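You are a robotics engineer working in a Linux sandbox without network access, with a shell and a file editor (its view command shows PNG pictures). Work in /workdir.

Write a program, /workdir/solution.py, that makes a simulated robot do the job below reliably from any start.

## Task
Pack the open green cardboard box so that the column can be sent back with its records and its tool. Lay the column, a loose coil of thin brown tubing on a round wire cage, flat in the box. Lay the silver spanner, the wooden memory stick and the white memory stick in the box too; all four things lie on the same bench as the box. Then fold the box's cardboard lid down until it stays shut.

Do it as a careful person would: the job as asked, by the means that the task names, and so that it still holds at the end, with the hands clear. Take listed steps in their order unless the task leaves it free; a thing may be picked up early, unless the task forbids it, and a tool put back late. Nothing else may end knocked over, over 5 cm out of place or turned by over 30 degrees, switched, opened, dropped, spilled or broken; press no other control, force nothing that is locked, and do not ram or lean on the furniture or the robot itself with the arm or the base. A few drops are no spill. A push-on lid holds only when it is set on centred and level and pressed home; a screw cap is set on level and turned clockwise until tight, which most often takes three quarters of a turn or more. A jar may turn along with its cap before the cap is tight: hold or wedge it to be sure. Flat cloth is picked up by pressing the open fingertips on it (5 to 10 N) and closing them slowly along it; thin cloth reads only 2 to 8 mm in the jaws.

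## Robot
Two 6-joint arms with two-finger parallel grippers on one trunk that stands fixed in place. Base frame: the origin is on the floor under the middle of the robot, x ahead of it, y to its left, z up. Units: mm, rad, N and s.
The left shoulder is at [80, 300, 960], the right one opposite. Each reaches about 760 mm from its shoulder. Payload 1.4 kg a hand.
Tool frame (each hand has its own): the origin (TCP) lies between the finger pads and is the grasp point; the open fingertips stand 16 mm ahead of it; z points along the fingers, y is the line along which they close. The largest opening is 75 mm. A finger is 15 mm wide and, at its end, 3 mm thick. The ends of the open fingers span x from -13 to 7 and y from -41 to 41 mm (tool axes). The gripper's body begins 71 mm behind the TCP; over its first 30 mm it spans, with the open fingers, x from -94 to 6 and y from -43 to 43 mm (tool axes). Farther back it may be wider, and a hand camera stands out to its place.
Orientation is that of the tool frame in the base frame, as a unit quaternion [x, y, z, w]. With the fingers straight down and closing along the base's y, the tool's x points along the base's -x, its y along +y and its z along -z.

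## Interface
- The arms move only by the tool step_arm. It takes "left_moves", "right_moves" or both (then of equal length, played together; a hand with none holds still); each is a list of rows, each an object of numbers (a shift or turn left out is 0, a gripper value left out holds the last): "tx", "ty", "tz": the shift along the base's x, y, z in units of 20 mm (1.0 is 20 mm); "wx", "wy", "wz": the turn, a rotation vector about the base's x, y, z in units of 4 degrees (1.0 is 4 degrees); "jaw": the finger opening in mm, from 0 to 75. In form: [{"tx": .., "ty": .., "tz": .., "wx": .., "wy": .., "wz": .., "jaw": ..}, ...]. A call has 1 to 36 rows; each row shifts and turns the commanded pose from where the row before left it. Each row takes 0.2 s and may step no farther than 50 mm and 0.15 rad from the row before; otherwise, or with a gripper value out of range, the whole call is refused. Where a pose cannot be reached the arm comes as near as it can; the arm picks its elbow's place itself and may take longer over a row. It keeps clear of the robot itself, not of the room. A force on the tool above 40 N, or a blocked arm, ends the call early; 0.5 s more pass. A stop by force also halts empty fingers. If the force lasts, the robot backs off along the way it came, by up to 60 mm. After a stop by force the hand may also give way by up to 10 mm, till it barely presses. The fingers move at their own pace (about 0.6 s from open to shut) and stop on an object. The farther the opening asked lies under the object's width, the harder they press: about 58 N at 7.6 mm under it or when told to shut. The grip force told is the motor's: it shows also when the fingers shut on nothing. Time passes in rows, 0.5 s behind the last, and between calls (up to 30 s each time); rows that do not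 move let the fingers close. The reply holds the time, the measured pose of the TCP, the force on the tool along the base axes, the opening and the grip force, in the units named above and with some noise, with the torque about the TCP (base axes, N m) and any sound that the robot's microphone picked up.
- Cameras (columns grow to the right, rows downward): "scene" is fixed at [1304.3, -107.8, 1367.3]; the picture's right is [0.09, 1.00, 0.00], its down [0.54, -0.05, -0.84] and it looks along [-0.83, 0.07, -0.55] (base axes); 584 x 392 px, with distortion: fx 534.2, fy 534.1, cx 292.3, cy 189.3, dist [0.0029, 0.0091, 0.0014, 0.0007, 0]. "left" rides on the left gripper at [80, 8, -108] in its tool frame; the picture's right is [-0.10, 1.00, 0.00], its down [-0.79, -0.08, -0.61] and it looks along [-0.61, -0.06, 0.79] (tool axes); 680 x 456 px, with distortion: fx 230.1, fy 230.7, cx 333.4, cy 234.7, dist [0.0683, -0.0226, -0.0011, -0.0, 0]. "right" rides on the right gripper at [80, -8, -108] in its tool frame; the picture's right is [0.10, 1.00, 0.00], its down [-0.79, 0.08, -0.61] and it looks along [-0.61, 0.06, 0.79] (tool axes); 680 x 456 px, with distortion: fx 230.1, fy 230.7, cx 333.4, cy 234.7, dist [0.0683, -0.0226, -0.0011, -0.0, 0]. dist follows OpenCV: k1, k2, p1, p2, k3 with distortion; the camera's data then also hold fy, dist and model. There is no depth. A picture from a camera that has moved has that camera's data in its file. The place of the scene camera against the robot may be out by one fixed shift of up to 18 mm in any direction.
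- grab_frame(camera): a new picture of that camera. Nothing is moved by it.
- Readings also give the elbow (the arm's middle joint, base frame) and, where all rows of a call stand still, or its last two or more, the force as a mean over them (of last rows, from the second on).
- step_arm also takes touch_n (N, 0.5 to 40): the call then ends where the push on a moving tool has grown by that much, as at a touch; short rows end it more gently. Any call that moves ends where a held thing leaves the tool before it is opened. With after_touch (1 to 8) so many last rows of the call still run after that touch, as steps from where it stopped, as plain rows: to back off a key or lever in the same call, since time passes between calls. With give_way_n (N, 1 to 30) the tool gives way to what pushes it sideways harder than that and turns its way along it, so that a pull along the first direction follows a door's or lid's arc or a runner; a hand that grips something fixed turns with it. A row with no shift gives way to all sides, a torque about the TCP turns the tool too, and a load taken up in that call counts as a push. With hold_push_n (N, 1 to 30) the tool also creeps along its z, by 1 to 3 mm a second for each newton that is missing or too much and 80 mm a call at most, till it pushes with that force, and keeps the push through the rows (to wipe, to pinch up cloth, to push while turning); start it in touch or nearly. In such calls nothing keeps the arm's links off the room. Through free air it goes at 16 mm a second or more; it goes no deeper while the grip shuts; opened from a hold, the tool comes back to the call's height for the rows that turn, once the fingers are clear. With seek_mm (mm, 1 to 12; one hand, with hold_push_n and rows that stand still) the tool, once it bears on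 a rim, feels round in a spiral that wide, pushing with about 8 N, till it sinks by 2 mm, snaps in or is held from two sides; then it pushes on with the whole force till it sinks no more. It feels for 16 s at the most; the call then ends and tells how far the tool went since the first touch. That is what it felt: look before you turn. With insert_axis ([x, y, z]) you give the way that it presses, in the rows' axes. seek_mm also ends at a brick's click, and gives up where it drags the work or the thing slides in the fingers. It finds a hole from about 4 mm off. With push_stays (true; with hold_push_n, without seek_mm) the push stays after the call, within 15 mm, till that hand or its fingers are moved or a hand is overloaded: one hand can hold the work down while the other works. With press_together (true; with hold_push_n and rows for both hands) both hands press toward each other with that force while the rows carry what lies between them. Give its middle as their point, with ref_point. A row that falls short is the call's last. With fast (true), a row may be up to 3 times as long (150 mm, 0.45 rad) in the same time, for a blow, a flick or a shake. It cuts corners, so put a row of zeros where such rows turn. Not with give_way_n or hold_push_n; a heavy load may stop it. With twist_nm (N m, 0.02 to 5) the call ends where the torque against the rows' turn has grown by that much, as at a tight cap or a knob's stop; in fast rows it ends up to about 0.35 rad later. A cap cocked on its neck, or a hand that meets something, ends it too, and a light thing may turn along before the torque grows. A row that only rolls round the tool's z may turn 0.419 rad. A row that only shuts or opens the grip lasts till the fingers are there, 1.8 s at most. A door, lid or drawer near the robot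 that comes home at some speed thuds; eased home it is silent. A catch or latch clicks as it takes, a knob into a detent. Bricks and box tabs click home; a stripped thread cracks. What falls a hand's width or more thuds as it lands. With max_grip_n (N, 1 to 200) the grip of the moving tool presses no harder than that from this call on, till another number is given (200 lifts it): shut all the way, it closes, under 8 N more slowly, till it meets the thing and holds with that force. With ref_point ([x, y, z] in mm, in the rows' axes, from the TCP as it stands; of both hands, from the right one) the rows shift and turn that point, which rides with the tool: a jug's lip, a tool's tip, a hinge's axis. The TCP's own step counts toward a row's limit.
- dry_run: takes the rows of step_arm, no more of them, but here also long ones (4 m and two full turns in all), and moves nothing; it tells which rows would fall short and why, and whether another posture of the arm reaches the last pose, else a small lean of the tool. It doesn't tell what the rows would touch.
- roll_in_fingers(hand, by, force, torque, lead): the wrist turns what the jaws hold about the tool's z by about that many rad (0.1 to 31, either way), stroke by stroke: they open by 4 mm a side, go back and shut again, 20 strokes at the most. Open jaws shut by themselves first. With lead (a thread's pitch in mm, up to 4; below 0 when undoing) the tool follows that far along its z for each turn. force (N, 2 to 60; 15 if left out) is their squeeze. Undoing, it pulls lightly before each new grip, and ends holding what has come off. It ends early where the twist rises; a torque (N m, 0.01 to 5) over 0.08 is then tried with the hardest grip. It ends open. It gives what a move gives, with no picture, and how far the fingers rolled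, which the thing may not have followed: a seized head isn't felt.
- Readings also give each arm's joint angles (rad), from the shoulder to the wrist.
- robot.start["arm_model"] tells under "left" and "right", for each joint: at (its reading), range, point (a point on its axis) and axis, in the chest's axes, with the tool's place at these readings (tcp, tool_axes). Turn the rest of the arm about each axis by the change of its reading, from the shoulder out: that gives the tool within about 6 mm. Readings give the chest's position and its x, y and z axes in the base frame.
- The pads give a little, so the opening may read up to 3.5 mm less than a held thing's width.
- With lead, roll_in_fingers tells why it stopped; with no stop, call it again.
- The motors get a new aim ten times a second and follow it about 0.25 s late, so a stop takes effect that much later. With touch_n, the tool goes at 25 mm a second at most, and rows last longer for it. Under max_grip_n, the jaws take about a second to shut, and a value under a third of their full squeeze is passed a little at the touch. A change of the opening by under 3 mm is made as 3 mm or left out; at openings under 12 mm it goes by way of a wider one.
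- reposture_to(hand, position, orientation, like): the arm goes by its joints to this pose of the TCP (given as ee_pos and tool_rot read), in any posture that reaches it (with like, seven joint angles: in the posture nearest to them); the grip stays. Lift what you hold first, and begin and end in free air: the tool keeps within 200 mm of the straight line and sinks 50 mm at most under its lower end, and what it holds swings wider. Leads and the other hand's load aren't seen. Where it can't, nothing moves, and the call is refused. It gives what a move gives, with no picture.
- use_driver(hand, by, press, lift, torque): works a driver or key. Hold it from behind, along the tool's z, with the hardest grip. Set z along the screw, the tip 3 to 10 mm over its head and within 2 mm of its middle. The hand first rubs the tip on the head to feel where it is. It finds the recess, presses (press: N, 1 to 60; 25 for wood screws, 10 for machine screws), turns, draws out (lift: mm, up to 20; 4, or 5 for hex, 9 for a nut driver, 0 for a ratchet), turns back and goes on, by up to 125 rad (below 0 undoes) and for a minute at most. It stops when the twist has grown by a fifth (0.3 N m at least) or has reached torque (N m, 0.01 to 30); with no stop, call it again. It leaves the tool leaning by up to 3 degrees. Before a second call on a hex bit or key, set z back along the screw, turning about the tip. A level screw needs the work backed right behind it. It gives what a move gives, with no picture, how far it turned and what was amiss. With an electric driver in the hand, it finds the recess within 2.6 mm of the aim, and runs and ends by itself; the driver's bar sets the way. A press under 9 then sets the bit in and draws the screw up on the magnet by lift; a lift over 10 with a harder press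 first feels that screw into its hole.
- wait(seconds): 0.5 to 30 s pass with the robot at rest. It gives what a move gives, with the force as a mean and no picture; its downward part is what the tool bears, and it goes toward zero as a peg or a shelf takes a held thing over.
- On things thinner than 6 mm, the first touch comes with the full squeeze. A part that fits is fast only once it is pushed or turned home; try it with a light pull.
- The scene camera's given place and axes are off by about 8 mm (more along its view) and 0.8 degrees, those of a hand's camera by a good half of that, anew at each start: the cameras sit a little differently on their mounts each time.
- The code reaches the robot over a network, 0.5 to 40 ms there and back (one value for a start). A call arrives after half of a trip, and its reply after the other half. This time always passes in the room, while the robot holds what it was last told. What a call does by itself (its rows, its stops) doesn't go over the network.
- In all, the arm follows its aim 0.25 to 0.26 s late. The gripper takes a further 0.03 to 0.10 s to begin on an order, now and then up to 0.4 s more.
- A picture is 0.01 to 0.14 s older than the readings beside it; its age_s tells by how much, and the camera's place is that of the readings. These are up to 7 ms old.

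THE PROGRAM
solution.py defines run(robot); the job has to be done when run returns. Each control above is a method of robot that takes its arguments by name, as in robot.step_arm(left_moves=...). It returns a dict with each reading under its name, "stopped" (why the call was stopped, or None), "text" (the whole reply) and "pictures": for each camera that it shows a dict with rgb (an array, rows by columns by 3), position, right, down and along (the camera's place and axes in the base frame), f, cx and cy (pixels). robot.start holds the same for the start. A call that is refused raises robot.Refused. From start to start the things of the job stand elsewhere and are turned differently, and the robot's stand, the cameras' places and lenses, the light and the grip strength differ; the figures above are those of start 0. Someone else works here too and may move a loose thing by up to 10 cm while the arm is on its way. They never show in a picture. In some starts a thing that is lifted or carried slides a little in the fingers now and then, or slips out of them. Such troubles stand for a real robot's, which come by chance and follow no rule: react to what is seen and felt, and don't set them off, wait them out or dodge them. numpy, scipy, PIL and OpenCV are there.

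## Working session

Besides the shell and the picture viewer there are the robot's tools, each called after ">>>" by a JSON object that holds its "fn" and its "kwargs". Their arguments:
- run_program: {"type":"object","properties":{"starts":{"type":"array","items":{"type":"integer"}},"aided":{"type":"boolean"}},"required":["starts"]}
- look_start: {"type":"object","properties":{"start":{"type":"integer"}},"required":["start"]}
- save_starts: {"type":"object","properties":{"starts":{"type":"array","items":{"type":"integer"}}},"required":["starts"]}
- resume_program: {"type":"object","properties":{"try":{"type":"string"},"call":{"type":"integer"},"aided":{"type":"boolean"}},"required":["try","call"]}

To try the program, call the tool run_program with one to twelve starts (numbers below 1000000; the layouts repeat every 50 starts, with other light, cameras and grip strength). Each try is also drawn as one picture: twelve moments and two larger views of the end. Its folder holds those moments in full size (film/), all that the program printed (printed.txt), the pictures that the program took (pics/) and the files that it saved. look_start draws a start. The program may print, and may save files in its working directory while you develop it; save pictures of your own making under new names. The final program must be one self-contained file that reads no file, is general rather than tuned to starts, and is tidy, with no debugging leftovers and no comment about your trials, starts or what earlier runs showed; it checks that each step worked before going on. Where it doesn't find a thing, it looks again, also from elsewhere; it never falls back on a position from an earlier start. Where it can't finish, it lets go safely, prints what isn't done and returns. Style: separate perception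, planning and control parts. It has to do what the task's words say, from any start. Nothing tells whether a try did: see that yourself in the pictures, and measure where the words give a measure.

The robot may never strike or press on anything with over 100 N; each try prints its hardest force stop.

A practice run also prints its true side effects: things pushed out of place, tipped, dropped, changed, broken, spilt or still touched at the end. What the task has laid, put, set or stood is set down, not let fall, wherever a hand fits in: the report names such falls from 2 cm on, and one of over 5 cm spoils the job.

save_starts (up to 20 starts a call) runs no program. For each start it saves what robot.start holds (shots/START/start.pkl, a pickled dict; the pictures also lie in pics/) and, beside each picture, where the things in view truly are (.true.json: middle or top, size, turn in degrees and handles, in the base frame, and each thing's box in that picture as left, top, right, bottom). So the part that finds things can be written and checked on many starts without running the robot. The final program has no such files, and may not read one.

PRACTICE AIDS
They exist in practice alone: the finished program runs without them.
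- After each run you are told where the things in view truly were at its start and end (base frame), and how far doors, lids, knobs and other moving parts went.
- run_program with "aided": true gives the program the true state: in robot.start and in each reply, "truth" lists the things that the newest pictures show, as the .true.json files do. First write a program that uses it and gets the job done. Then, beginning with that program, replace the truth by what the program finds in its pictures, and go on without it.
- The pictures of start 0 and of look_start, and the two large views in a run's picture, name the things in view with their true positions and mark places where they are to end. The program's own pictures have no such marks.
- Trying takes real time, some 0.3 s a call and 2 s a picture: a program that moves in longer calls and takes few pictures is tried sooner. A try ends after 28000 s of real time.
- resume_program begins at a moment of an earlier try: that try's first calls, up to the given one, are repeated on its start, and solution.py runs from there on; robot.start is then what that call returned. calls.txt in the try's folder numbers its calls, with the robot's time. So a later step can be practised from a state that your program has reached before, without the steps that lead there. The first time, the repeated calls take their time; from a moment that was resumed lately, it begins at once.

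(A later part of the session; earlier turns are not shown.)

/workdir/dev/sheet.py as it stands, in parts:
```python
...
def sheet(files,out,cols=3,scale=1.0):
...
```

```bash
cd /workdir; cat src/c_view.py src/e_clear.py src/f_path.py; cat dev/build.sh
```

```text
# ======================================================================================
# Perception: pictures and the box
# ======================================================================================

# Sections through a finger: (z, least x, thickness there, thickness at x = 6), in the tool frame.
FINGER_SECTIONS = ((16, -5, 3, 3), (0, -16, 5, 6), (-20, -30, 9, 13), (-40, -58, 14, 24), (-55, -92, 17, 33),
                   (-66, -92, 17, 33))


def corners(xs, ys, zs):
    return np.array([(x, y, z) for x in xs for y in ys for z in zs], float)


def hand_solids(jaw):
    """Convex pieces of the hand that its own camera sees, as corner points in the tool frame."""
    solids = [corners((-94, 4), (-44, 44), (-88, -62)), corners((-70, -15), (-30, 30), (-150, -80))]
    for side in (1, -1):
        rings = [np.array([(x0, 0, z), (6, 0, z), (6, thick, z), (x0, thin, z)]) for z, x0, thin, thick in FINGER_SECTIONS]
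        solids += [(np.vstack(pair) + [0, jaw / 2, 0]) * [1, side, 1] for pair in zip(rings, rings[1:])]
    return solids


class Lens:
    def __init__(self, picture):
        self.focal = np.array([picture["f"], picture.get("fy", picture["f"])])
        self.centre = np.array([picture["cx"], picture["cy"]])
        self.dist = np.array(picture.get("dist", np.zeros(5)), float)
        self.size = np.array(picture["rgb"].shape[1::-1])

    def project(self, local):
        """Pixels of points in the camera's frame; those behind or far beside it land far outside."""
        xy = local[..., :2] / np.maximum(local[..., 2:], 1e-3)
        x, y = np.moveaxis(xy, -1, 0)
        k1, k2, p1, p2, k3 = self.dist
        r2 = np.minimum(x * x + y * y, 3.6)
        bent = xy * (1 + r2 * (k1 + r2 * (k2 + r2 * k3)))[..., None]
        x, y = np.clip(x, -2, 2), np.clip(y, -2, 2)
        bent += np.stack([2 * p1 * x * y + p2 * (r2 + 2 * x * x), p1 * (r2 + 2 * y * y) + 2 * p2 * x * y], -1)
        return np.clip(bent * self.focal + self.centre, -5000, 5000)

    def sees(self, pixels, border=2):
        return np.all((pixels >= border) & (pixels < self.size - 1 - border), -1)


def sample(image, pixels):
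    flat = pixels.reshape(-1, pixels.shape[-2], 2).astype(np.float32)
    values = cv2.remap(image, flat[..., 0], flat[..., 1], cv2.INTER_LINEAR, borderMode=cv2.BORDER_REPLICATE)
    return values.reshape(pixels.shape[:-1] + image.shape[2:])


def bench_colour(picture):
    """The colour of the bench in front of the robot, or None if the picture shows too little of it."""
    grid = np.array([(x, y, BENCH_Z) for x in range(440, 740, 6) for y in range(-520, 440, 6)])
    lens = Lens(picture)
    pixels = lens.project((grid - picture["position"]) @ np.array([picture[k] for k in ("right", "down", "along")]).T)
    columns, rows = pixels[lens.sees(pixels)].astype(int).T
    colours = picture["rgb"][rows, columns].astype(np.float32)
    bright = colours.sum(1)
    if len(colours) < 300:
        return None
    light = (bright > 0.7 * np.percentile(picture["rgb"].sum(2), 97)) & (colours.max(1) < 252)
    if light.sum() < 200:
        return None
    level = np.median(bright[light])
    return np.median(colours[light] / bright[light, None], 0).astype(np.float32) * level


class View:
    """A picture, with colours scaled so that the bench is 1, and what was read beside it."""

    def __init__(self, camera, picture, white, angles, jaws):
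        self.camera, self.angles, self.jaws = camera, angles, jaws
        self.lens = Lens(picture)
        self.told = np.array(picture["position"], float), np.array([picture[k] for k in ("right", "down", "along")]).T
        self.pose = self.told
        self.colour = picture["rgb"].astype(np.float32) / white
        self.hidden = np.zeros(self.colour.shape[:2], np.uint8)
        red, green, blue = np.moveaxis(cv2.GaussianBlur(self.colour, (0, 0), 0.8), -1, 0)
        self.green = np.minimum(green - 0.7 * red - 0.3 * blue, 1.25 * green - blue) / (green + 0.08)

    def local(self, points, pose=None):
        position, axes = pose or self.pose
        return (points - position) @ axes

    def project(self, points, pose=None):
        return self.lens.project(self.local(points, pose))

    def hide_balls(self, centres, radii):
        local = self.local(centres)
        for pixel, point, radius in zip(self.lens.project(local), local, radii):
            if point[2] > 1.5 * radius:
                size = radius * self.lens.focal[0] * np.linalg.norm(point) / point[2] ** 2
                cv2.circle(self.hidden, tuple(int(v) for v in pixel), int(size) + 2, 1, -1)

    def hide_solids(self, solids, rim):
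        for solid in solids:
            hull = cv2.convexHull(self.project(solid).astype(np.int32))
            cv2.fillConvexPoly(self.hidden, hull, 1)
            cv2.polylines(self.hidden, [hull], True, 1, 2 * rim)


def box_solids(box):
    """The box's hull and its lid, each as (origin, rotation, low corner, high corner)."""
    return [(*box.frame, np.array([*-BOX_HALF, BENCH_Z]), np.array([*BOX_HALF, RIM_Z])),
            (*box.lid_frame(), np.array([-BOX_HALF[0], 0, -1.0]), np.array([BOX_HALF[0], LID_LENGTH, 1.0]))]


def rays_hit(solid, eye, points, reach=np.inf):
    """Whether the rays from the eye through the points meet the solid, within reach times their length."""
    origin, rot, low, high = solid
    start, way = (eye - origin) @ rot, (points - eye) @ rot + 1e-9
    near, far = (low - start) / way, (high - start) / way
    enter, leave = np.minimum(near, far).max(-1), np.maximum(near, far).min(-1)
    return (enter < leave) & (leave > 0) & (enter < reach)


def outline(box, eye):
    """Points on the outline that box and lid show to an eye: (solid's index, point in its frame, edge's axis)."""
    solids, found = box_solids(box), []
    for index, (origin, rot, low, high) in enumerate(solids):
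        local_eye, bounds = (eye - origin) @ rot, np.array([low, high])
        facing = np.array([local_eye < low, local_eye > high])
        for axis in range(3):
            i, j = (axis + 1) % 3, (axis + 2) % 3
            for a, b in np.ndindex(2, 2):
                if facing[a, i] != facing[b, j] and high[axis] - low[axis] > 20:
                    steps = np.arange(low[axis] + 5, high[axis] - 3, 7.0)
                    points = np.empty((len(steps), 3))
                    points[:, axis], points[:, i], points[:, j] = steps, bounds[a, i], bounds[b, j]
                    other = solids[1 - index]
                    padded = (*other[:2], other[2] - 3, other[3] + 3)
                    free = ~rays_hit(padded, eye, points @ rot.T + origin)
                    found += [(index, point, axis) for point in points[free]]
    return tuple(np.array(column) for column in zip(*found))


def on_solids(box, index, points):
    origins, rots = (np.array(part) for part in list(zip(*box_solids(box)))[:2])
    return rotate(rots[index], points) + origins[index]


@dataclass
class Edges:
    """Where points of the box's outline were seen in a picture."""
    index: np.ndarray
    points: np.ndarray
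    pixels: np.ndarray
    normals: np.ndarray
    expected: int

    def misses(self, view, pose, box):
        return np.sum((view.project(on_solids(box, self.index, self.points), pose) - self.pixels) * self.normals, -1)


def find_edges(view, box, reach):
    """Searches across the expected outline, up to reach pixels, for the step from green to anything else."""
    index, points, axis = outline(box, view.pose[0])
    world = on_solids(box, index, points)
    pixels = view.project(world)
    keep = view.lens.sees(pixels, 4) & (view.local(world)[:, 2] > 25)
    keep &= sample(view.hidden, pixels[None])[0] == 0
    index, points, axis, world, pixels = (a[keep] for a in (index, points, axis, world, pixels))
    if not keep.any():
        return Edges(index, points, pixels, pixels, 0)
    along = unit(view.project(on_solids(box, index, points + np.eye(3)[axis])) - pixels)
    middles = np.array([(low + high) / 2 for _, _, low, high in box_solids(box)])[index]
    inward = view.project(on_solids(box, index, points + 0.02 * (middles - points))) - pixels
    normals = along[:, ::-1] * [1, -1]
    normals *= -np.sign(np.sum(normals * inward, -1, keepdims=True))

    offsets = np.arange(-reach - 4, reach + 4.1, 0.5)
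    line = pixels[:, None] + offsets[:, None] * normals[:, None]
    strip = line + np.array([-1.5, 0, 1.5])[:, None, None, None] * along[:, None]
    green, colour = sample(view.green, strip).mean(0), sample(view.colour, strip).mean(0)
    blind = ndimage.maximum_filter1d((sample(view.hidden, line) > 0) | ~view.lens.sees(line, 0), 13, axis=1)
    green = ndimage.uniform_filter1d(green, 3, axis=1)
    inner = np.roll(ndimage.maximum_filter1d(green, 5, axis=1), 4, 1)
    outer = np.roll(ndimage.uniform_filter1d(green, 5, axis=1), -6, 1)
    contrast = np.linalg.norm(ndimage.gaussian_filter1d(colour, 1.4, axis=1, order=1), axis=-1)
    peak = (contrast >= np.roll(contrast, 1, 1)) & (contrast > np.roll(contrast, -1, 1))
    good = peak & (inner - outer > 0.04) & (inner > 0.04) & (outer < 0.05) & (contrast > 0.012) & ~blind & (np.abs(offsets) <= reach)
    best = np.argmax(good * np.sqrt(contrast * np.abs(inner - outer)) * (2 + offsets / reach * (reach > 8)), 1).clip(1, len(offsets) - 2)
    rows = np.arange(len(best))
    before, at, after = (contrast[rows, best + k] for k in (-1, 0, 1))
    shift = offsets[best] + 0.25 * np.clip((before - after) / np.minimum(before - 2 * at + after, -1e-9), -1, 1)
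    hit = good[rows, best]
    return Edges(index[hit], points[hit], (pixels + shift[:, None] * normals)[hit], normals[hit], len(hit))


def shifted(pose, change):
    """A pose moved by change[:3] and turned by change[3:], both in its own axes."""
    position, axes = pose
    return position + axes @ change[:3], axes @ exp_rot(change[3:])


# ======================================================================================
# Planning: clearance
# ======================================================================================

BEAM_FRONT, BEAM_TOP = 150.0, 905.0      # the beam that carries the arms
# Balls (x, y, z, radius) that fill the hand, in the tool frame; a finger's y counts from its pad.
FINGER_BALLS = np.array(
    [(x, 1.5, 13.5, 2.5) for x in (4, -3)] + [(x, 3, 2, 3.5) for x in (3, -5, -12)]
    + [(x, 5, -12, 6) for x in (1, -10, -20)] + [(x, 8, -28, 9) for x in (-2, -18, -34)]
    + [(-4, 13, -44, 12), (-28, 11, -44, 11), (-52, 9, -46, 10)]
    + [(-7, 18, -58, 14), (-34, 14, -58, 12), (-60, 11, -58, 11), (-85, 9, -58, 9)], float)
BODY_BALLS = np.array(
    [(x, y, -76, 13) for x in (-84, -58, -30, -4) for y in (-33, 33)]
    + [(x, y, -74, 13) for x in (-84, -4) for y in (-11, 11)] + [(-44, 0, -74, 16)]
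    + [(-80, y, -102, 17) for y in (-15, 15)] + [(-44, 0, z, 31) for z in (-105, -130, -155, -180)]
    + [(x, 0, -114, 8) for x in (-4, 12, 28, 44, 60)] + [(72, 0, -114, 11), (86, 0, -114, 20)], float)
# Balls on the arm's links: (joint that they start from, link whose axes they use, x, y, z, radius).
LINK_BALLS = ([(0, 0, 0, 0, z, 42) for z in (90, 150, 210, 264)]
              + [(1, 1, -58 + 0.24 * z, 0, z, 37) for z in (30, 70, 110, 150, 185, 220)]
              + [(2, 2, 0, y, 0, 35) for y in (-14, 14)]
              + [(3, 2, x, 0, z, r) for x in (-48, -80) for z, r in ((0, 36), (-32, 28))])


def hand_balls(jaw):
    fingers = FINGER_BALLS + [0, jaw / 2, 0, 0]
    return np.vstack([fingers, fingers * [1, -1, 1, 1], BODY_BALLS])


def thing_balls(kind):
    """Balls that fill a thing, in its own frame."""
    length, width, height = kind.size
    if kind is COLUMN:
        radius = (CAGE_OUTER - CAGE_INNER) / 2
        return np.array([((CAGE_OUTER - radius) * np.cos(a), (CAGE_OUTER - radius) * np.sin(a), z, radius)
                         for a in np.arange(28) * 2 * np.pi / 28 for z in (radius - height / 2, height / 2 - radius)])
    radius = height / 2
    return np.array([(x, y, 0, radius) for y in (radius - width / 2, width / 2 - radius)
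                     for x in np.linspace(radius - length / 2, length / 2 - radius, int(length / 20) + 2)])


def arm_balls(kinematics, q, tool_balls):
    """Centres (..., n, 3) and radii (n) of the balls of a whole arm; the tool's come first."""
    places, rotations = kinematics.chain(q)
    tool = tool_balls[:, :3] @ transposed(rotations[-1]) + places[-1][..., None, :]
    links = np.stack([places[j] + rotations[k] @ np.array(ball[:3], float) for j, k, *ball in LINK_BALLS], -2)
    return np.concatenate([tool, links], -2), np.r_[tool_balls[:, 3], [ball[-1] for ball in LINK_BALLS]]


def outside(*gaps):
    """Signed distance to a solid that is bounded along axes at right angles, from the gap on each."""
    return np.sqrt(sum(np.maximum(g, 0) ** 2 for g in gaps)) + np.minimum(np.maximum.reduce(gaps), 0)


def wall_distance(box, points):
    x, y, z = np.moveaxis(box.local(points), -1, 0)
    middle = BOX_HALF - CARD / 2
    return outside(np.abs(outside(np.abs(x) - middle[0], np.abs(y) - middle[1])) - CARD / 2, z - RIM_Z)


def lid_distance(box, points, angle=None):
    origin, rot = box.lid_frame(angle)
    x, y, z = np.moveaxis((points - origin) @ rot, -1, 0)
    return outside(np.abs(x) - BOX_HALF[0], np.abs(y - LID_LENGTH / 2) - LID_LENGTH / 2, np.abs(z) - CARD / 2)


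def thing_distance(thing, points):
    x, y, z = np.moveaxis((points - thing.centre) @ thing.frame[1], -1, 0)
    length, width, height = thing.kind.size
    if thing.kind is COLUMN:
        radial = np.hypot(x, y)
        return outside(np.maximum(radial - CAGE_OUTER, CAGE_INNER - radial), z - height / 2)
    return outside(np.abs(x) - length / 2, np.abs(y) - width / 2, z - height / 2)


@dataclass
class World:
    """What one arm has to keep clear of."""
    box: Box
    things: list
    other_arm: tuple                    # centres and radii of its balls

    def distance(self, points):
        """To everything but the bench and the box's floor."""
        nearest = np.minimum(wall_distance(self.box, points), lid_distance(self.box, points))
        for thing in self.things:
            nearest = np.minimum(nearest, thing_distance(thing, points))
        beam = outside(points[..., 0] - BEAM_FRONT, points[..., 2] - BEAM_TOP)
        return np.minimum(nearest, beam)

    def other_arm_distance(self, points):
        centres, radii = self.other_arm
        squares = (points ** 2).sum(-1)[..., None] - 2 * points @ centres.T + (centres ** 2).sum(-1)
        return (np.sqrt(np.maximum(squares, 0)) - radii).min(-1)


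class Body:
    """An arm in its world, with a given opening and what it holds."""

    def __init__(self, kinematics, world, jaw, load=None):
        self.kinematics, self.world = kinematics, world
        self.balls = hand_balls(jaw) if load is None else np.vstack([hand_balls(jaw), load])

    def gaps(self, q):
        centres, radii = arm_balls(self.kinematics, q, self.balls)
        gaps = np.minimum(self.world.distance(centres), centres[..., 2] - FLOOR_Z)
        gaps[..., ::3] = np.minimum(gaps[..., ::3], self.world.other_arm_distance(centres[..., ::3, :]) - 30)
        return gaps - radii

    def clearance(self, q):
        return self.gaps(q).min(-1)


# ======================================================================================
# Planning: paths
# ======================================================================================

JOINT_REACH = np.array([550.0, 500.0, 380.0, 260.0, 200.0, 130.0])    # mm that the hand sweeps per rad


def sweep(dq):
    return np.linalg.norm(dq * JOINT_REACH, axis=-1)


def resample(path, step=None, count=None):
    along = np.r_[0, np.cumsum(sweep(np.diff(path, axis=0)) + 1e-6)]
    at = np.linspace(0, along[-1], count or int(along[-1] / step) + 2)
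    return np.column_stack([np.interp(at, along, joint) for joint in path.T])


def connect(body, start, goal, margin, rng, tries=400):
    """A path that keeps the margin, by two random trees that grow toward each other."""
    kin = body.kinematics
    low = np.maximum(kin.low + 0.05, np.minimum(start, goal) - [0.5, 0.9, 0.6, 1.2, 1.0, 1.5])
    high = np.minimum(kin.high - 0.05, np.maximum(start, goal) + [0.5, 0.3, 1.0, 0.8, 1.0, 1.5])

    def grow(tree, target):
        nodes, parents = tree
        near = int(np.argmin(sweep(np.array(nodes) - target)))
        line = resample(np.array([nodes[near], target]), 9)[1:]
        blocked = np.flatnonzero(body.clearance(line) < margin)
        free = line[:blocked[0]] if len(blocked) else line
        for q in free[::-5][::-1]:
            nodes.append(q)
            parents.append(near)
            near = len(nodes) - 1
        return len(free) > 0, len(blocked) == 0

    def branch(tree):
        nodes, parents = tree
        index, line = len(nodes) - 1, []
        while index >= 0:
            line.append(nodes[index])
            index = parents[index]
        return line

    trees = ([start], [-1]), ([goal], [-1])
    if grow(trees[0], goal)[1]:
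        return np.array([start, goal])
    for attempt in range(tries):
        own, other = trees[attempt % 2], trees[1 - attempt % 2]
        target = rng.uniform(low, high)
        if attempt % 4 < 2:
            target = own[0][rng.integers(len(own[0]))] + rng.normal(size=6) * 70 / JOINT_REACH
        if grow(own, np.clip(target, kin.low + 0.05, kin.high - 0.05))[0] and grow(other, own[0][-1])[1]:
            return np.array(branch(trees[0])[::-1] + branch(trees[1]))
    return None


def relax(body, path, margin, wanted=45.0, rounds=120):
    """Shortens a path like a rubber band while it is pushed off whatever is near."""
    kin = body.kinematics
    probes = np.vstack([np.zeros(6), np.diag(0.5 / JOINT_REACH)])

    def strain(q):
        near = np.maximum(wanted - body.gaps(q), 0) / wanted
        return 40 * (near ** 6).sum(-1) ** 0.5 + 300 * np.maximum(0.25 - kin.room(q), 0) ** 2

    for level in (70, 35, 18):
        count = int(np.clip(sweep(np.diff(path, axis=0)).sum() / level, 4, 44))
        for _ in range(rounds // 3):
            trial = resample(path, count=count)
            value = strain(trial[1:-1, None] + probes)
            push = (value[:, :1] - value[:, 1:]) / 0.5
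            spacing = sweep(trial[1] - trial[0])
            pull = (trial[:-2] + trial[2:] - 2 * trial[1:-1]) * JOINT_REACH
            step = 0.35 * pull + np.clip(push * spacing ** 2 / 150, -3, 3)
            moved = trial.copy()
            moved[1:-1] = np.clip(trial[1:-1] + step / JOINT_REACH, kin.low + 0.03, kin.high - 0.03)
            if body.clearance(resample(moved, 9)).min() < margin:
                moved = trial + 0.3 * (moved - trial)
                if body.clearance(resample(moved, 9)).min() < margin:
                    break
            path = moved
    return path


def plan_path(body, start, goal, rng):
    """Joint angles from start to goal, as clear of everything as can be had; None if there is no way."""
    ends = body.clearance(np.array([start, goal])).min()
    for margin in (20, 12, 7, 3):
        margin = min(margin, ends - 2)
        path = connect(body, start, goal, margin, rng)
        if path is not None:
            return relax(body, shorten(body, path, margin), margin - 1)
    return None


def shorten(body, path, margin):
    kept, index = [path[0]], 0
    while index < len(path) - 1:
        index = next((j for j in range(len(path) - 1, index + 1, -1)
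                      if body.clearance(resample(path[[index, j]], 9)).min() >= margin), index + 1)
        kept.append(path[index])
    return np.array(kept)


#!/bin/bash
cd /workdir; cat src/[a-z]_*.py > dev/lib.py
if [ -n "$1" ]; then cat dev/lib.py $1 > solution.py; else cp dev/lib.py solution.py; fi
```

```bash
cd /workdir; cat dev/exp_base.py dev/cal1.py dev/cal2.py dev/truth.py dev/sheet.py dev/feas.py
```

```text
import pickle,time
NAMES={COLUMN:'capillary column',SPANNER:'10 mm spanner',WOODEN_STICK:'wooden memory stick',WHITE_STICK:'white memory stick'}
np.set_printoptions(precision=1,suppress=True)
def tdict(r): return {t['name']+('T' if 'top' in t else ''):t for t in r['truth']}
def true_world(th):
    l=th['column box lid']; 
    b=th.get('column box')
    if b is None:
        yaw=np.arctan2(-l['axis'][1],-l['axis'][0]); c=np.array(l['pivot'][:2])-107.5*np.array([-np.sin(yaw),np.cos(yaw)])
    else: yaw=b['yaw']*DEG;c=b['centre']
    box=Box(c[0],c[1],yaw,l['now']*DEG)
    T={k:Thing(k,np.array(th[n]['centre'],float),(th[n]['yaw']+(90 if 'stick' in n else 0))*DEG) for k,n in NAMES.items() if n in th}
    return box,T
class X:
    def __init__(s,robot):
        s.robot=robot;s.r=robot.start;s.th=tdict(s.r);s.box,s.T=true_world(s.th)
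        s.K={h:Kinematics(s.r['arm_model'][h],np.array(s.r['chest position'])) for h in HANDS}
        s.cmd={h:s.pose(h) for h in HANDS};s.rng=np.random.default_rng(0);s.log=[]
    def pose(s,h): return np.array(s.r[h+'_ee_pos']),Rotation.from_quat(s.r[h+'_tool_rot']).as_matrix()
    def q(s,h): return s.K[h].inverse(*s.pose(h))[0]
    def body(s,h,jaw=None,load=None,things=None):
        o='left' if h=='right' else 'right'
        return Body(s.K[h],World(s.box,list(s.T.values()) if things is None else things,arm_balls(s.K[o],s.q(o),BODY_BALLS[[0,7,15,17,25]]+[0,0,0,25])),s.r[h+'_gripper_width'] if jaw is None else jaw,load)
    def poses(s,h,P,R,jaw=None,**kw):
        rows=[];p0,R0=s.cmd[h]
        for p,r in zip(P,R):
            row=dict(zip(['tx','ty','tz','wx','wy','wz'],map(float,[*(p-p0)/20,*log_rot(r@R0.T)/DEG/4])))
            if jaw is not None: row['jaw']=jaw
            rows.append(row);p0,R0=p,r
        for i in range(0,len(rows),36):
            s.r=s.robot.step_arm(**{h+'_moves':rows[i:i+36]},**kw);s.th.update(tdict(s.r))
            if s.r['stopped']:
                print('  stopped',s.r['stopped']);s.cmd[h]=s.pose(h);return False
        s.cmd[h]=(p0,R0);return True
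    def line(s,h,p,R=None,step=10,jaw=None,**kw):
        p0,R0=s.cmd[h];R=R0 if R is None else R;w=log_rot(R@R0.T)
        n=int(max(np.linalg.norm(p-p0)/step,np.linalg.norm(w)/0.08))+1;t=np.arange(1,n+1)[:,None]/n
        return s.poses(h,p0+t*(p-p0),exp_rot(t*w)@R0,jaw,**kw)
    def goto(s,h,p,R,jaw=None,**kw):
        q,room=s.K[h].solve(np.array(p,float),R);assert room>0,room
        b=s.body(h,jaw,**kw);path=plan_path(b,s.K[h].inverse(*s.cmd[h])[0],q,s.rng)
        path=resample(path,17)
        return s.poses(h,*s.K[h].forward(path[1:]),jaw)
    def pic(s,*cams):
        for c in cams:
            g=s.robot.grab_frame(camera=c);s.th.update(tdict(g));s.log.append((c,g['pictures'][c],{k:v for k,v in s.r.items() if k not in('pictures','text')},dict(s.th)))
    def say(s,h,tag=''):
        l=s.th['column box lid']
        print(tag,'p',s.pose(h)[0],'err',s.pose(h)[0]-s.cmd[h][0],'F',s.r[h+'_ft_force'],'w',s.r[h+'_gripper_width'],'lid',l['now'],l['pivot'])
    def save(s): pickle.dump((s.log,s.robot.start),open('log.pkl','wb'))
from feas import *
from sheet import sheet
import glob
def getq(K,r): return {h:K[h].inverse(np.array(r[h+'_ee_pos']),Rotation.from_quat(r[h+'_tool_rot']).as_matrix())[0] for h in HANDS}
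def mkview(K,c,pic,r,white):
    w=bench_colour(pic)
    if w is not None: white[c]=w
    q=getq(K,r);v=View(c,pic,white[c],q,{h:r[h+'_gripper_width'] for h in HANDS})
    for h in HANDS:
        if h==c:
            p,R=K[h].forward(q[h]);v.hide_solids([s@R.T+p for s in hand_solids(v.jaws[h])],10)
        else:
            C,rr=arm_balls(K[h],q[h],hand_balls(v.jaws[h]));v.hide_balls(C,rr+12)
    return v
def draw(v,box,e=None):
    im=np.clip(v.colour[:,:,::-1]**.7*200,0,255).astype(np.uint8).copy()
    im[v.hidden>0,0]=120
    i,p,a=outline(box,v.pose[0]);u=v.project(on_solids(box,i,p))
    for a in u: cv2.circle(im,tuple((a*8).astype(int)),6,(0,0,255),-1,cv2.LINE_AA,3)
    if e is not None:
        for a in e.pixels: cv2.circle(im,tuple((a*8).astype(int)),6,(0,255,255),-1,cv2.LINE_AA,3)
    return im
def fit1(v,box):
    x=np.zeros(6);sig=np.array([15,15,15,.07,.07,.07])
    for reach in (45,30,15,8,4,3):
        v.pose=shifted(v.told,x);e=find_edges(v,box,reach)
        if len(e.index)<5: return None,e,None
        def f(z):
            m=e.misses(v,shifted(v.told,z*sig),box);s=max(.7,reach/6)
            return np.r_[np.sign(m)*np.sqrt(np.log1p((m/s)**2))*s/.7,z]
        r=least_squares(f,x/sig);x=r.x*sig
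    v.pose=shifted(v.told,x)
    return x,e,r.jac.T@r.jac/np.outer(sig,sig)
if __name__=='__main__':
  np.set_printoptions(precision=1,suppress=True,linewidth=200)
  data={}
  for s in (2,12,27):
    log,st=pickle.load(open(f'../runs/007_start{s}/log.pkl','rb'));K=kins(st);box,T=true_world(truth(s))
    white={}
    ims=[];data[s]=[]
    for c,pic,r,th in log:
        v=mkview(K,c,pic,r,white);x,e,H=fit1(v,box)
        ims.append(draw(v,box,e))
        if x is None: continue
        m=e.misses(v,v.pose,box);sd=np.sqrt(np.diag(np.linalg.inv(H)))
        if 0: print(c,x[:3],x[3:]/DEG,len(m),e.expected,'med %.2f mad %.2f'%(np.median(m),np.median(abs(m))),sd[:3],sd[3:]/DEG)
        data[s].append((v,e,r))
    if s==2: sheet(ims[:3]+ims[10:13]+ims[30:33],'../view/a.png',3,.9)
  pickle.dump(data,open('cal1.pkl','wb'))
from cal1 import *
np.set_printoptions(precision=2,suppress=True,linewidth=200)
data=pickle.load(open('cal1.pkl','rb'))
def grav(k,q):
    (sh,el,kn,wr,tcp),(u,f,p,l,t)=k.chain(q);ax=k.axes(q)
    masses=[((sh+el)/2,1.2,1),((el+kn)/2,1.0,2),((kn+wr)/2-40*p[:,0],.45,3),(wr,.4,4),(wr+t@[0,0,70],.65,5)]
    pts=[k.base,sh,el,kn,wr,wr]
    return np.array([sum(m*9.81e-3*np.cross(c-pts[j],-UP)@ax[j] for c,m,n in masses if n>=j) for j in range(6)])
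for s in data:
  st=start(s);K=kins(st);box,T=true_world(truth(s))
  for h in HANDS:
    k=K[h];V=[(v,e) for v,e,r in data[s] if v.camera==h and len(e.index)>60 and np.median(abs(e.misses(v,v.pose,box)))<.3]
    p,R=k.forward(V[0][0].angles[h]);mount=(R.T@(V[0][0].told[0]-p),R.T@V[0][0].told[1])
    G=[grav(k,v.angles[h]) for v,e in V]
    def cam(x,i):
        p,R=k.forward(V[i][0].angles[h]+x[:6]*DEG+x[12:18]*DEG*G[i]);m=shifted(mount,np.r_[x[6:9],x[9:12]*DEG]);return p+R@m[0],R@m[1]
    for sig_g in (1e-4,1):
        sig=np.r_[[3]*6,[4]*3,[.5]*3,[sig_g]*6,1,1,.4]
        def f(z):
            x=z*sig;b=Box(box.x+x[18],box.y+x[19],box.yaw+x[20]*DEG,box.lid)
            return np.concatenate([e.misses(v,cam(x,i),b)[::3] for i,(v,e) in enumerate(V)]+[z])
        r=least_squares(f,np.zeros(21),loss='soft_l1');x=r.x*sig
        print(s,h,len(V),'mad %.2f'%np.median(abs(r.fun)),'off',x[:6],'mount',x[6:12],'g',x[12:18] if sig_g==1 else '')
import json,pickle
def truth(s):
    th={}
    for c in ['scene','left','right']:
        for t in json.load(open(f'/workdir/shots/{s}/pics/000_{c}.true.json'))['things']:
            th[t['name']+('T' if 'top' in t else '')]=t
    return th
def start(s): return pickle.load(open(f'/workdir/shots/{s}/start.pkl','rb'))
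import sys,cv2,numpy as np
def sheet(files,out,cols=3,scale=1.0):
    ims=[]
    for f in files:
        im=cv2.imread(f) if isinstance(f,str) else f
        if scale!=1: im=cv2.resize(im,None,fx=scale,fy=scale,interpolation=cv2.INTER_AREA if scale<1 else cv2.INTER_CUBIC)
        if isinstance(f,str): cv2.putText(im,f[-34:],(3,14),0,0.45,(0,255,255),1)
        ims.append(im)
    h=max(i.shape[0] for i in ims);w=max(i.shape[1] for i in ims)
    rows=(len(ims)+cols-1)//cols
    o=np.zeros((rows*h,cols*w,3),np.uint8)
    for k,i in enumerate(ims):
        o[k//cols*h:k//cols*h+i.shape[0],k%cols*w:k%cols*w+i.shape[1]]=i
    cv2.imwrite(out,o)
if __name__=='__main__':
    sheet(sys.argv[4:],sys.argv[1],int(sys.argv[2]),float(sys.argv[3]))
from lib import *
from truth import *
import time,sys
NAMES={COLUMN:'capillary column',SPANNER:'10 mm spanner',WOODEN_STICK:'wooden memory stick',WHITE_STICK:'white memory stick'}
def true_world(th):
    l=th['column box lid']; 
    b=th.get('column box')
    if b is None:
        yaw=np.arctan2(-l['axis'][1],-l['axis'][0]); c=np.array(l['pivot'][:2])-107.5*np.array([-np.sin(yaw),np.cos(yaw)])
    else: yaw=b['yaw']*DEG;c=b['centre']
    box=Box(c[0],c[1],yaw,l['now']*DEG)
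    T={k:Thing(k,np.array(th[n]['centre'],float),(th[n]['yaw']+(90 if 'stick' in n else 0))*DEG) for k,n in NAMES.items() if n in th}
    return box,T
def kins(d): return {h:Kinematics(d['arm_model'][h],np.array(d['chest position'])) for h in HANDS}
def cem(cost,lo,hi,rng,n=1500,it=10,n0=20000):
    X=rng.uniform(lo,hi,(n0,len(lo)));c=cost(X)
    for i in range(it):
        k=np.argsort(c)[:60];X,c=X[k],c[k]
        Y=np.clip(X[rng.integers(len(X),size=n)]+rng.normal(size=(n,len(lo)))*(hi-lo)*0.12*0.75**i*(rng.random((n,len(lo)))<.6),lo,hi)
        X=np.vstack([X,Y]);c=np.r_[c,cost(Y)]
    k=np.argmin(c);return X[k],c[k]
def col_eval(kin,box,col,X,detail=False):
    # pick: heading, side, pitch ; place: bx,by,heading,dp,dr
    side=np.sign(X[:,1]+1e-9)
    R=tool_rotation(X[:,0],X[:,2]); yv=R[:,:,1]
    p=col.centre+side[:,None]*74*yv+[0,0,2]
    inv=transposed(R); oc=rotate(inv,col.centre-p); oR=inv
    Ro=turn(2,X[:,5])@turn(0,X[:,7])@turn(1,X[:,6])@turn(2,-X[:,0])
    c=box.world(np.c_[X[:,3],X[:,4],0*X[:,3]]); c[:,2]=FLOOR_Z+17+84*np.sqrt(1-Ro[:,2,2]**2)
    R2=Ro@R; p2=c-rotate(R2,oc)
    q1,r1=kin.solve(p,R);q2,r2=kin.solve(p2,R2);q3,r3=kin.solve(p2+[0,0,50],R2)
    room=np.minimum(np.minimum(r1,r2),r3)
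    ok=room>0.1; cl=np.full(len(X),-100.)+np.minimum(room,0)*100
    w=World(box,[])
    hb=hand_balls(40)
    def f(q,fl):
        C,r=arm_balls(kin,q,hb); d=(w.distance(C)-r).min(-1); return np.minimum(d,(C[...,2]-r-fl)[:,16*2:].min(-1))
    c1=f(q1[ok],750);c2=np.minimum(f(q2[ok],753),f(q3[ok],753))
    cw=np.minimum(147-84-abs(X[ok,3]),104.5-84-abs(X[ok,4]))+8
    cl[ok]=np.minimum(np.minimum(c1,c2),cw)
    tilt=np.hypot(X[:,6],X[:,7])/DEG
    if detail: return cl,tilt
    return -np.minimum(cl,22)+0.6*tilt
if __name__=='__main__':
  for s in range(40):
    d=start(s);box,T=true_world(truth(s));K=kins(d);rng=np.random.default_rng(0);t=time.time()
    out=f'{s} box {box.x:.0f},{box.y:.0f},{box.yaw/DEG:.0f}: '
    for a,b in((-55,-40),(-15,15),(40,55)):
        lo=np.array([-2.5,-1,-.3,a,-14,-3,-.2,-.2]);hi=np.array([2.5,1,.9,b,14,2,.2,.2])
        x,c=cem(lambda X:col_eval(K['left'],box,T[COLUMN],X),lo,hi,rng,500,8,10000)
        cl,tilt=col_eval(K['left'],box,T[COLUMN],x[None],True)
        out+=f'| cl {cl[0]:.0f} tilt {tilt[0]:.0f} pitch {x[2]/DEG:.0f} '
    print(out,round(time.time()-t,1),flush=True)
```

```bash
cd /workdir/dev; python -c "
from sheet import sheet
sheet([f'../shots/{s}/pics/000_scene.png' for s in (0,1,4,6,10,13,14,24,36)],'../view/a.png',3,1.0)"; cat ../shots/0/pics/000_scene.true.json | head -c 3500; cat exp4.py
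```

```text
{"time_s": 0.0, "things": [{"name": "capillary column", "centre": [661.0, 278.0, 767.0], "size": [168.0, 168.0, 34.0], "yaw": 115.0, "tilt": 0, "foot_top_z": [750.0, 784.0], "box": [426, 233, 535, 316]}, {"name": "column box", "top": [600.0, -25.0, 753.0], "size": [290.0, 200.0], "yaw": -22.0}, {"name": "wooden memory stick", "centre": [510.0, -304.0, 755.0], "size": [21.0, 64.0, 10.0], "yaw": 107.0, "tilt": 0, "foot_top_z": [750.0, 760.0], "box": [132, 226, 148, 250]}, {"name": "white memory stick", "centre": [516.0, -450.0, 754.0], "size": [19.0, 45.0, 8.0], "yaw": -115.0, "tilt": 0, "foot_top_z": [750.0, 758.0], "box": [43, 235, 67, 254]}, {"name": "10 mm spanner", "centre": [618.0, -279.0, 753.0], "size": [141.0, 23.0, 7.0], "yaw": 57.0, "tilt": 1, "foot_top_z": [749.0, 758.0], "handles": [[619.0, -279.0, 753.0]], "box": [111, 261, 181, 296]}, {"name": "column box lid", "centre": [633.0, 57.0, 955.0], "handles": [[626.0, 40.0, 1059.0]], "moves": "turns", "axis": [-0.93, 0.37, 0.0], "pivot": [640.0, 75.0, 849.0], "now": 79.9, "shut_open": [0.0, 100.0], "box": [321, 68, 377, 293]}, {"name": "column box", "centre": [600.0, -25.0, 799.0], "size": [300.0, 215.0, 98.0], "yaw": -22.0, "tilt": 0, "foot_top_z": [750.0, 848.0], "box": [197, 165, 375, 343]}]}def run(robot):
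    x=X(robot);b=x.box;rng=x.rng
    x.pic('scene')
    for h,sg in(('left',1),('right',-1)):
        x.pic(h)
        pic=robot.start['pictures'][h];p0,R0=x.pose(h)
        cp=R0.T@(pic['position']-p0);cR=R0.T@np.array([pic['right'],pic['down'],pic['along']]).T
        n=0
        while n<22:
            p=np.array([rng.uniform(280,620),sg*rng.uniform(100,450),rng.uniform(790,1050)])
            R=tool_rotation(rng.uniform(-2.2,2.2),rng.uniform(-.3,.9),rng.uniform(-.5,.5))
            q,room=x.K[h].solve(p,R)
            if room<.15 or x.body(h,75).clearance(q)<30: continue
            d=(np.array([b.x,b.y,860])-(p+R@cp))@(R@cR)
            if d[2]<200 or not(abs(d[0]/d[2])<.8 and -.6<d[1]/d[2]<.05): continue
            x.goto(h,p,R,jaw=75);x.pic(h);n+=1
        x.goto(h,[330,sg*450,960],tool_rotation(sg*.5,.4))
    x.save()
```

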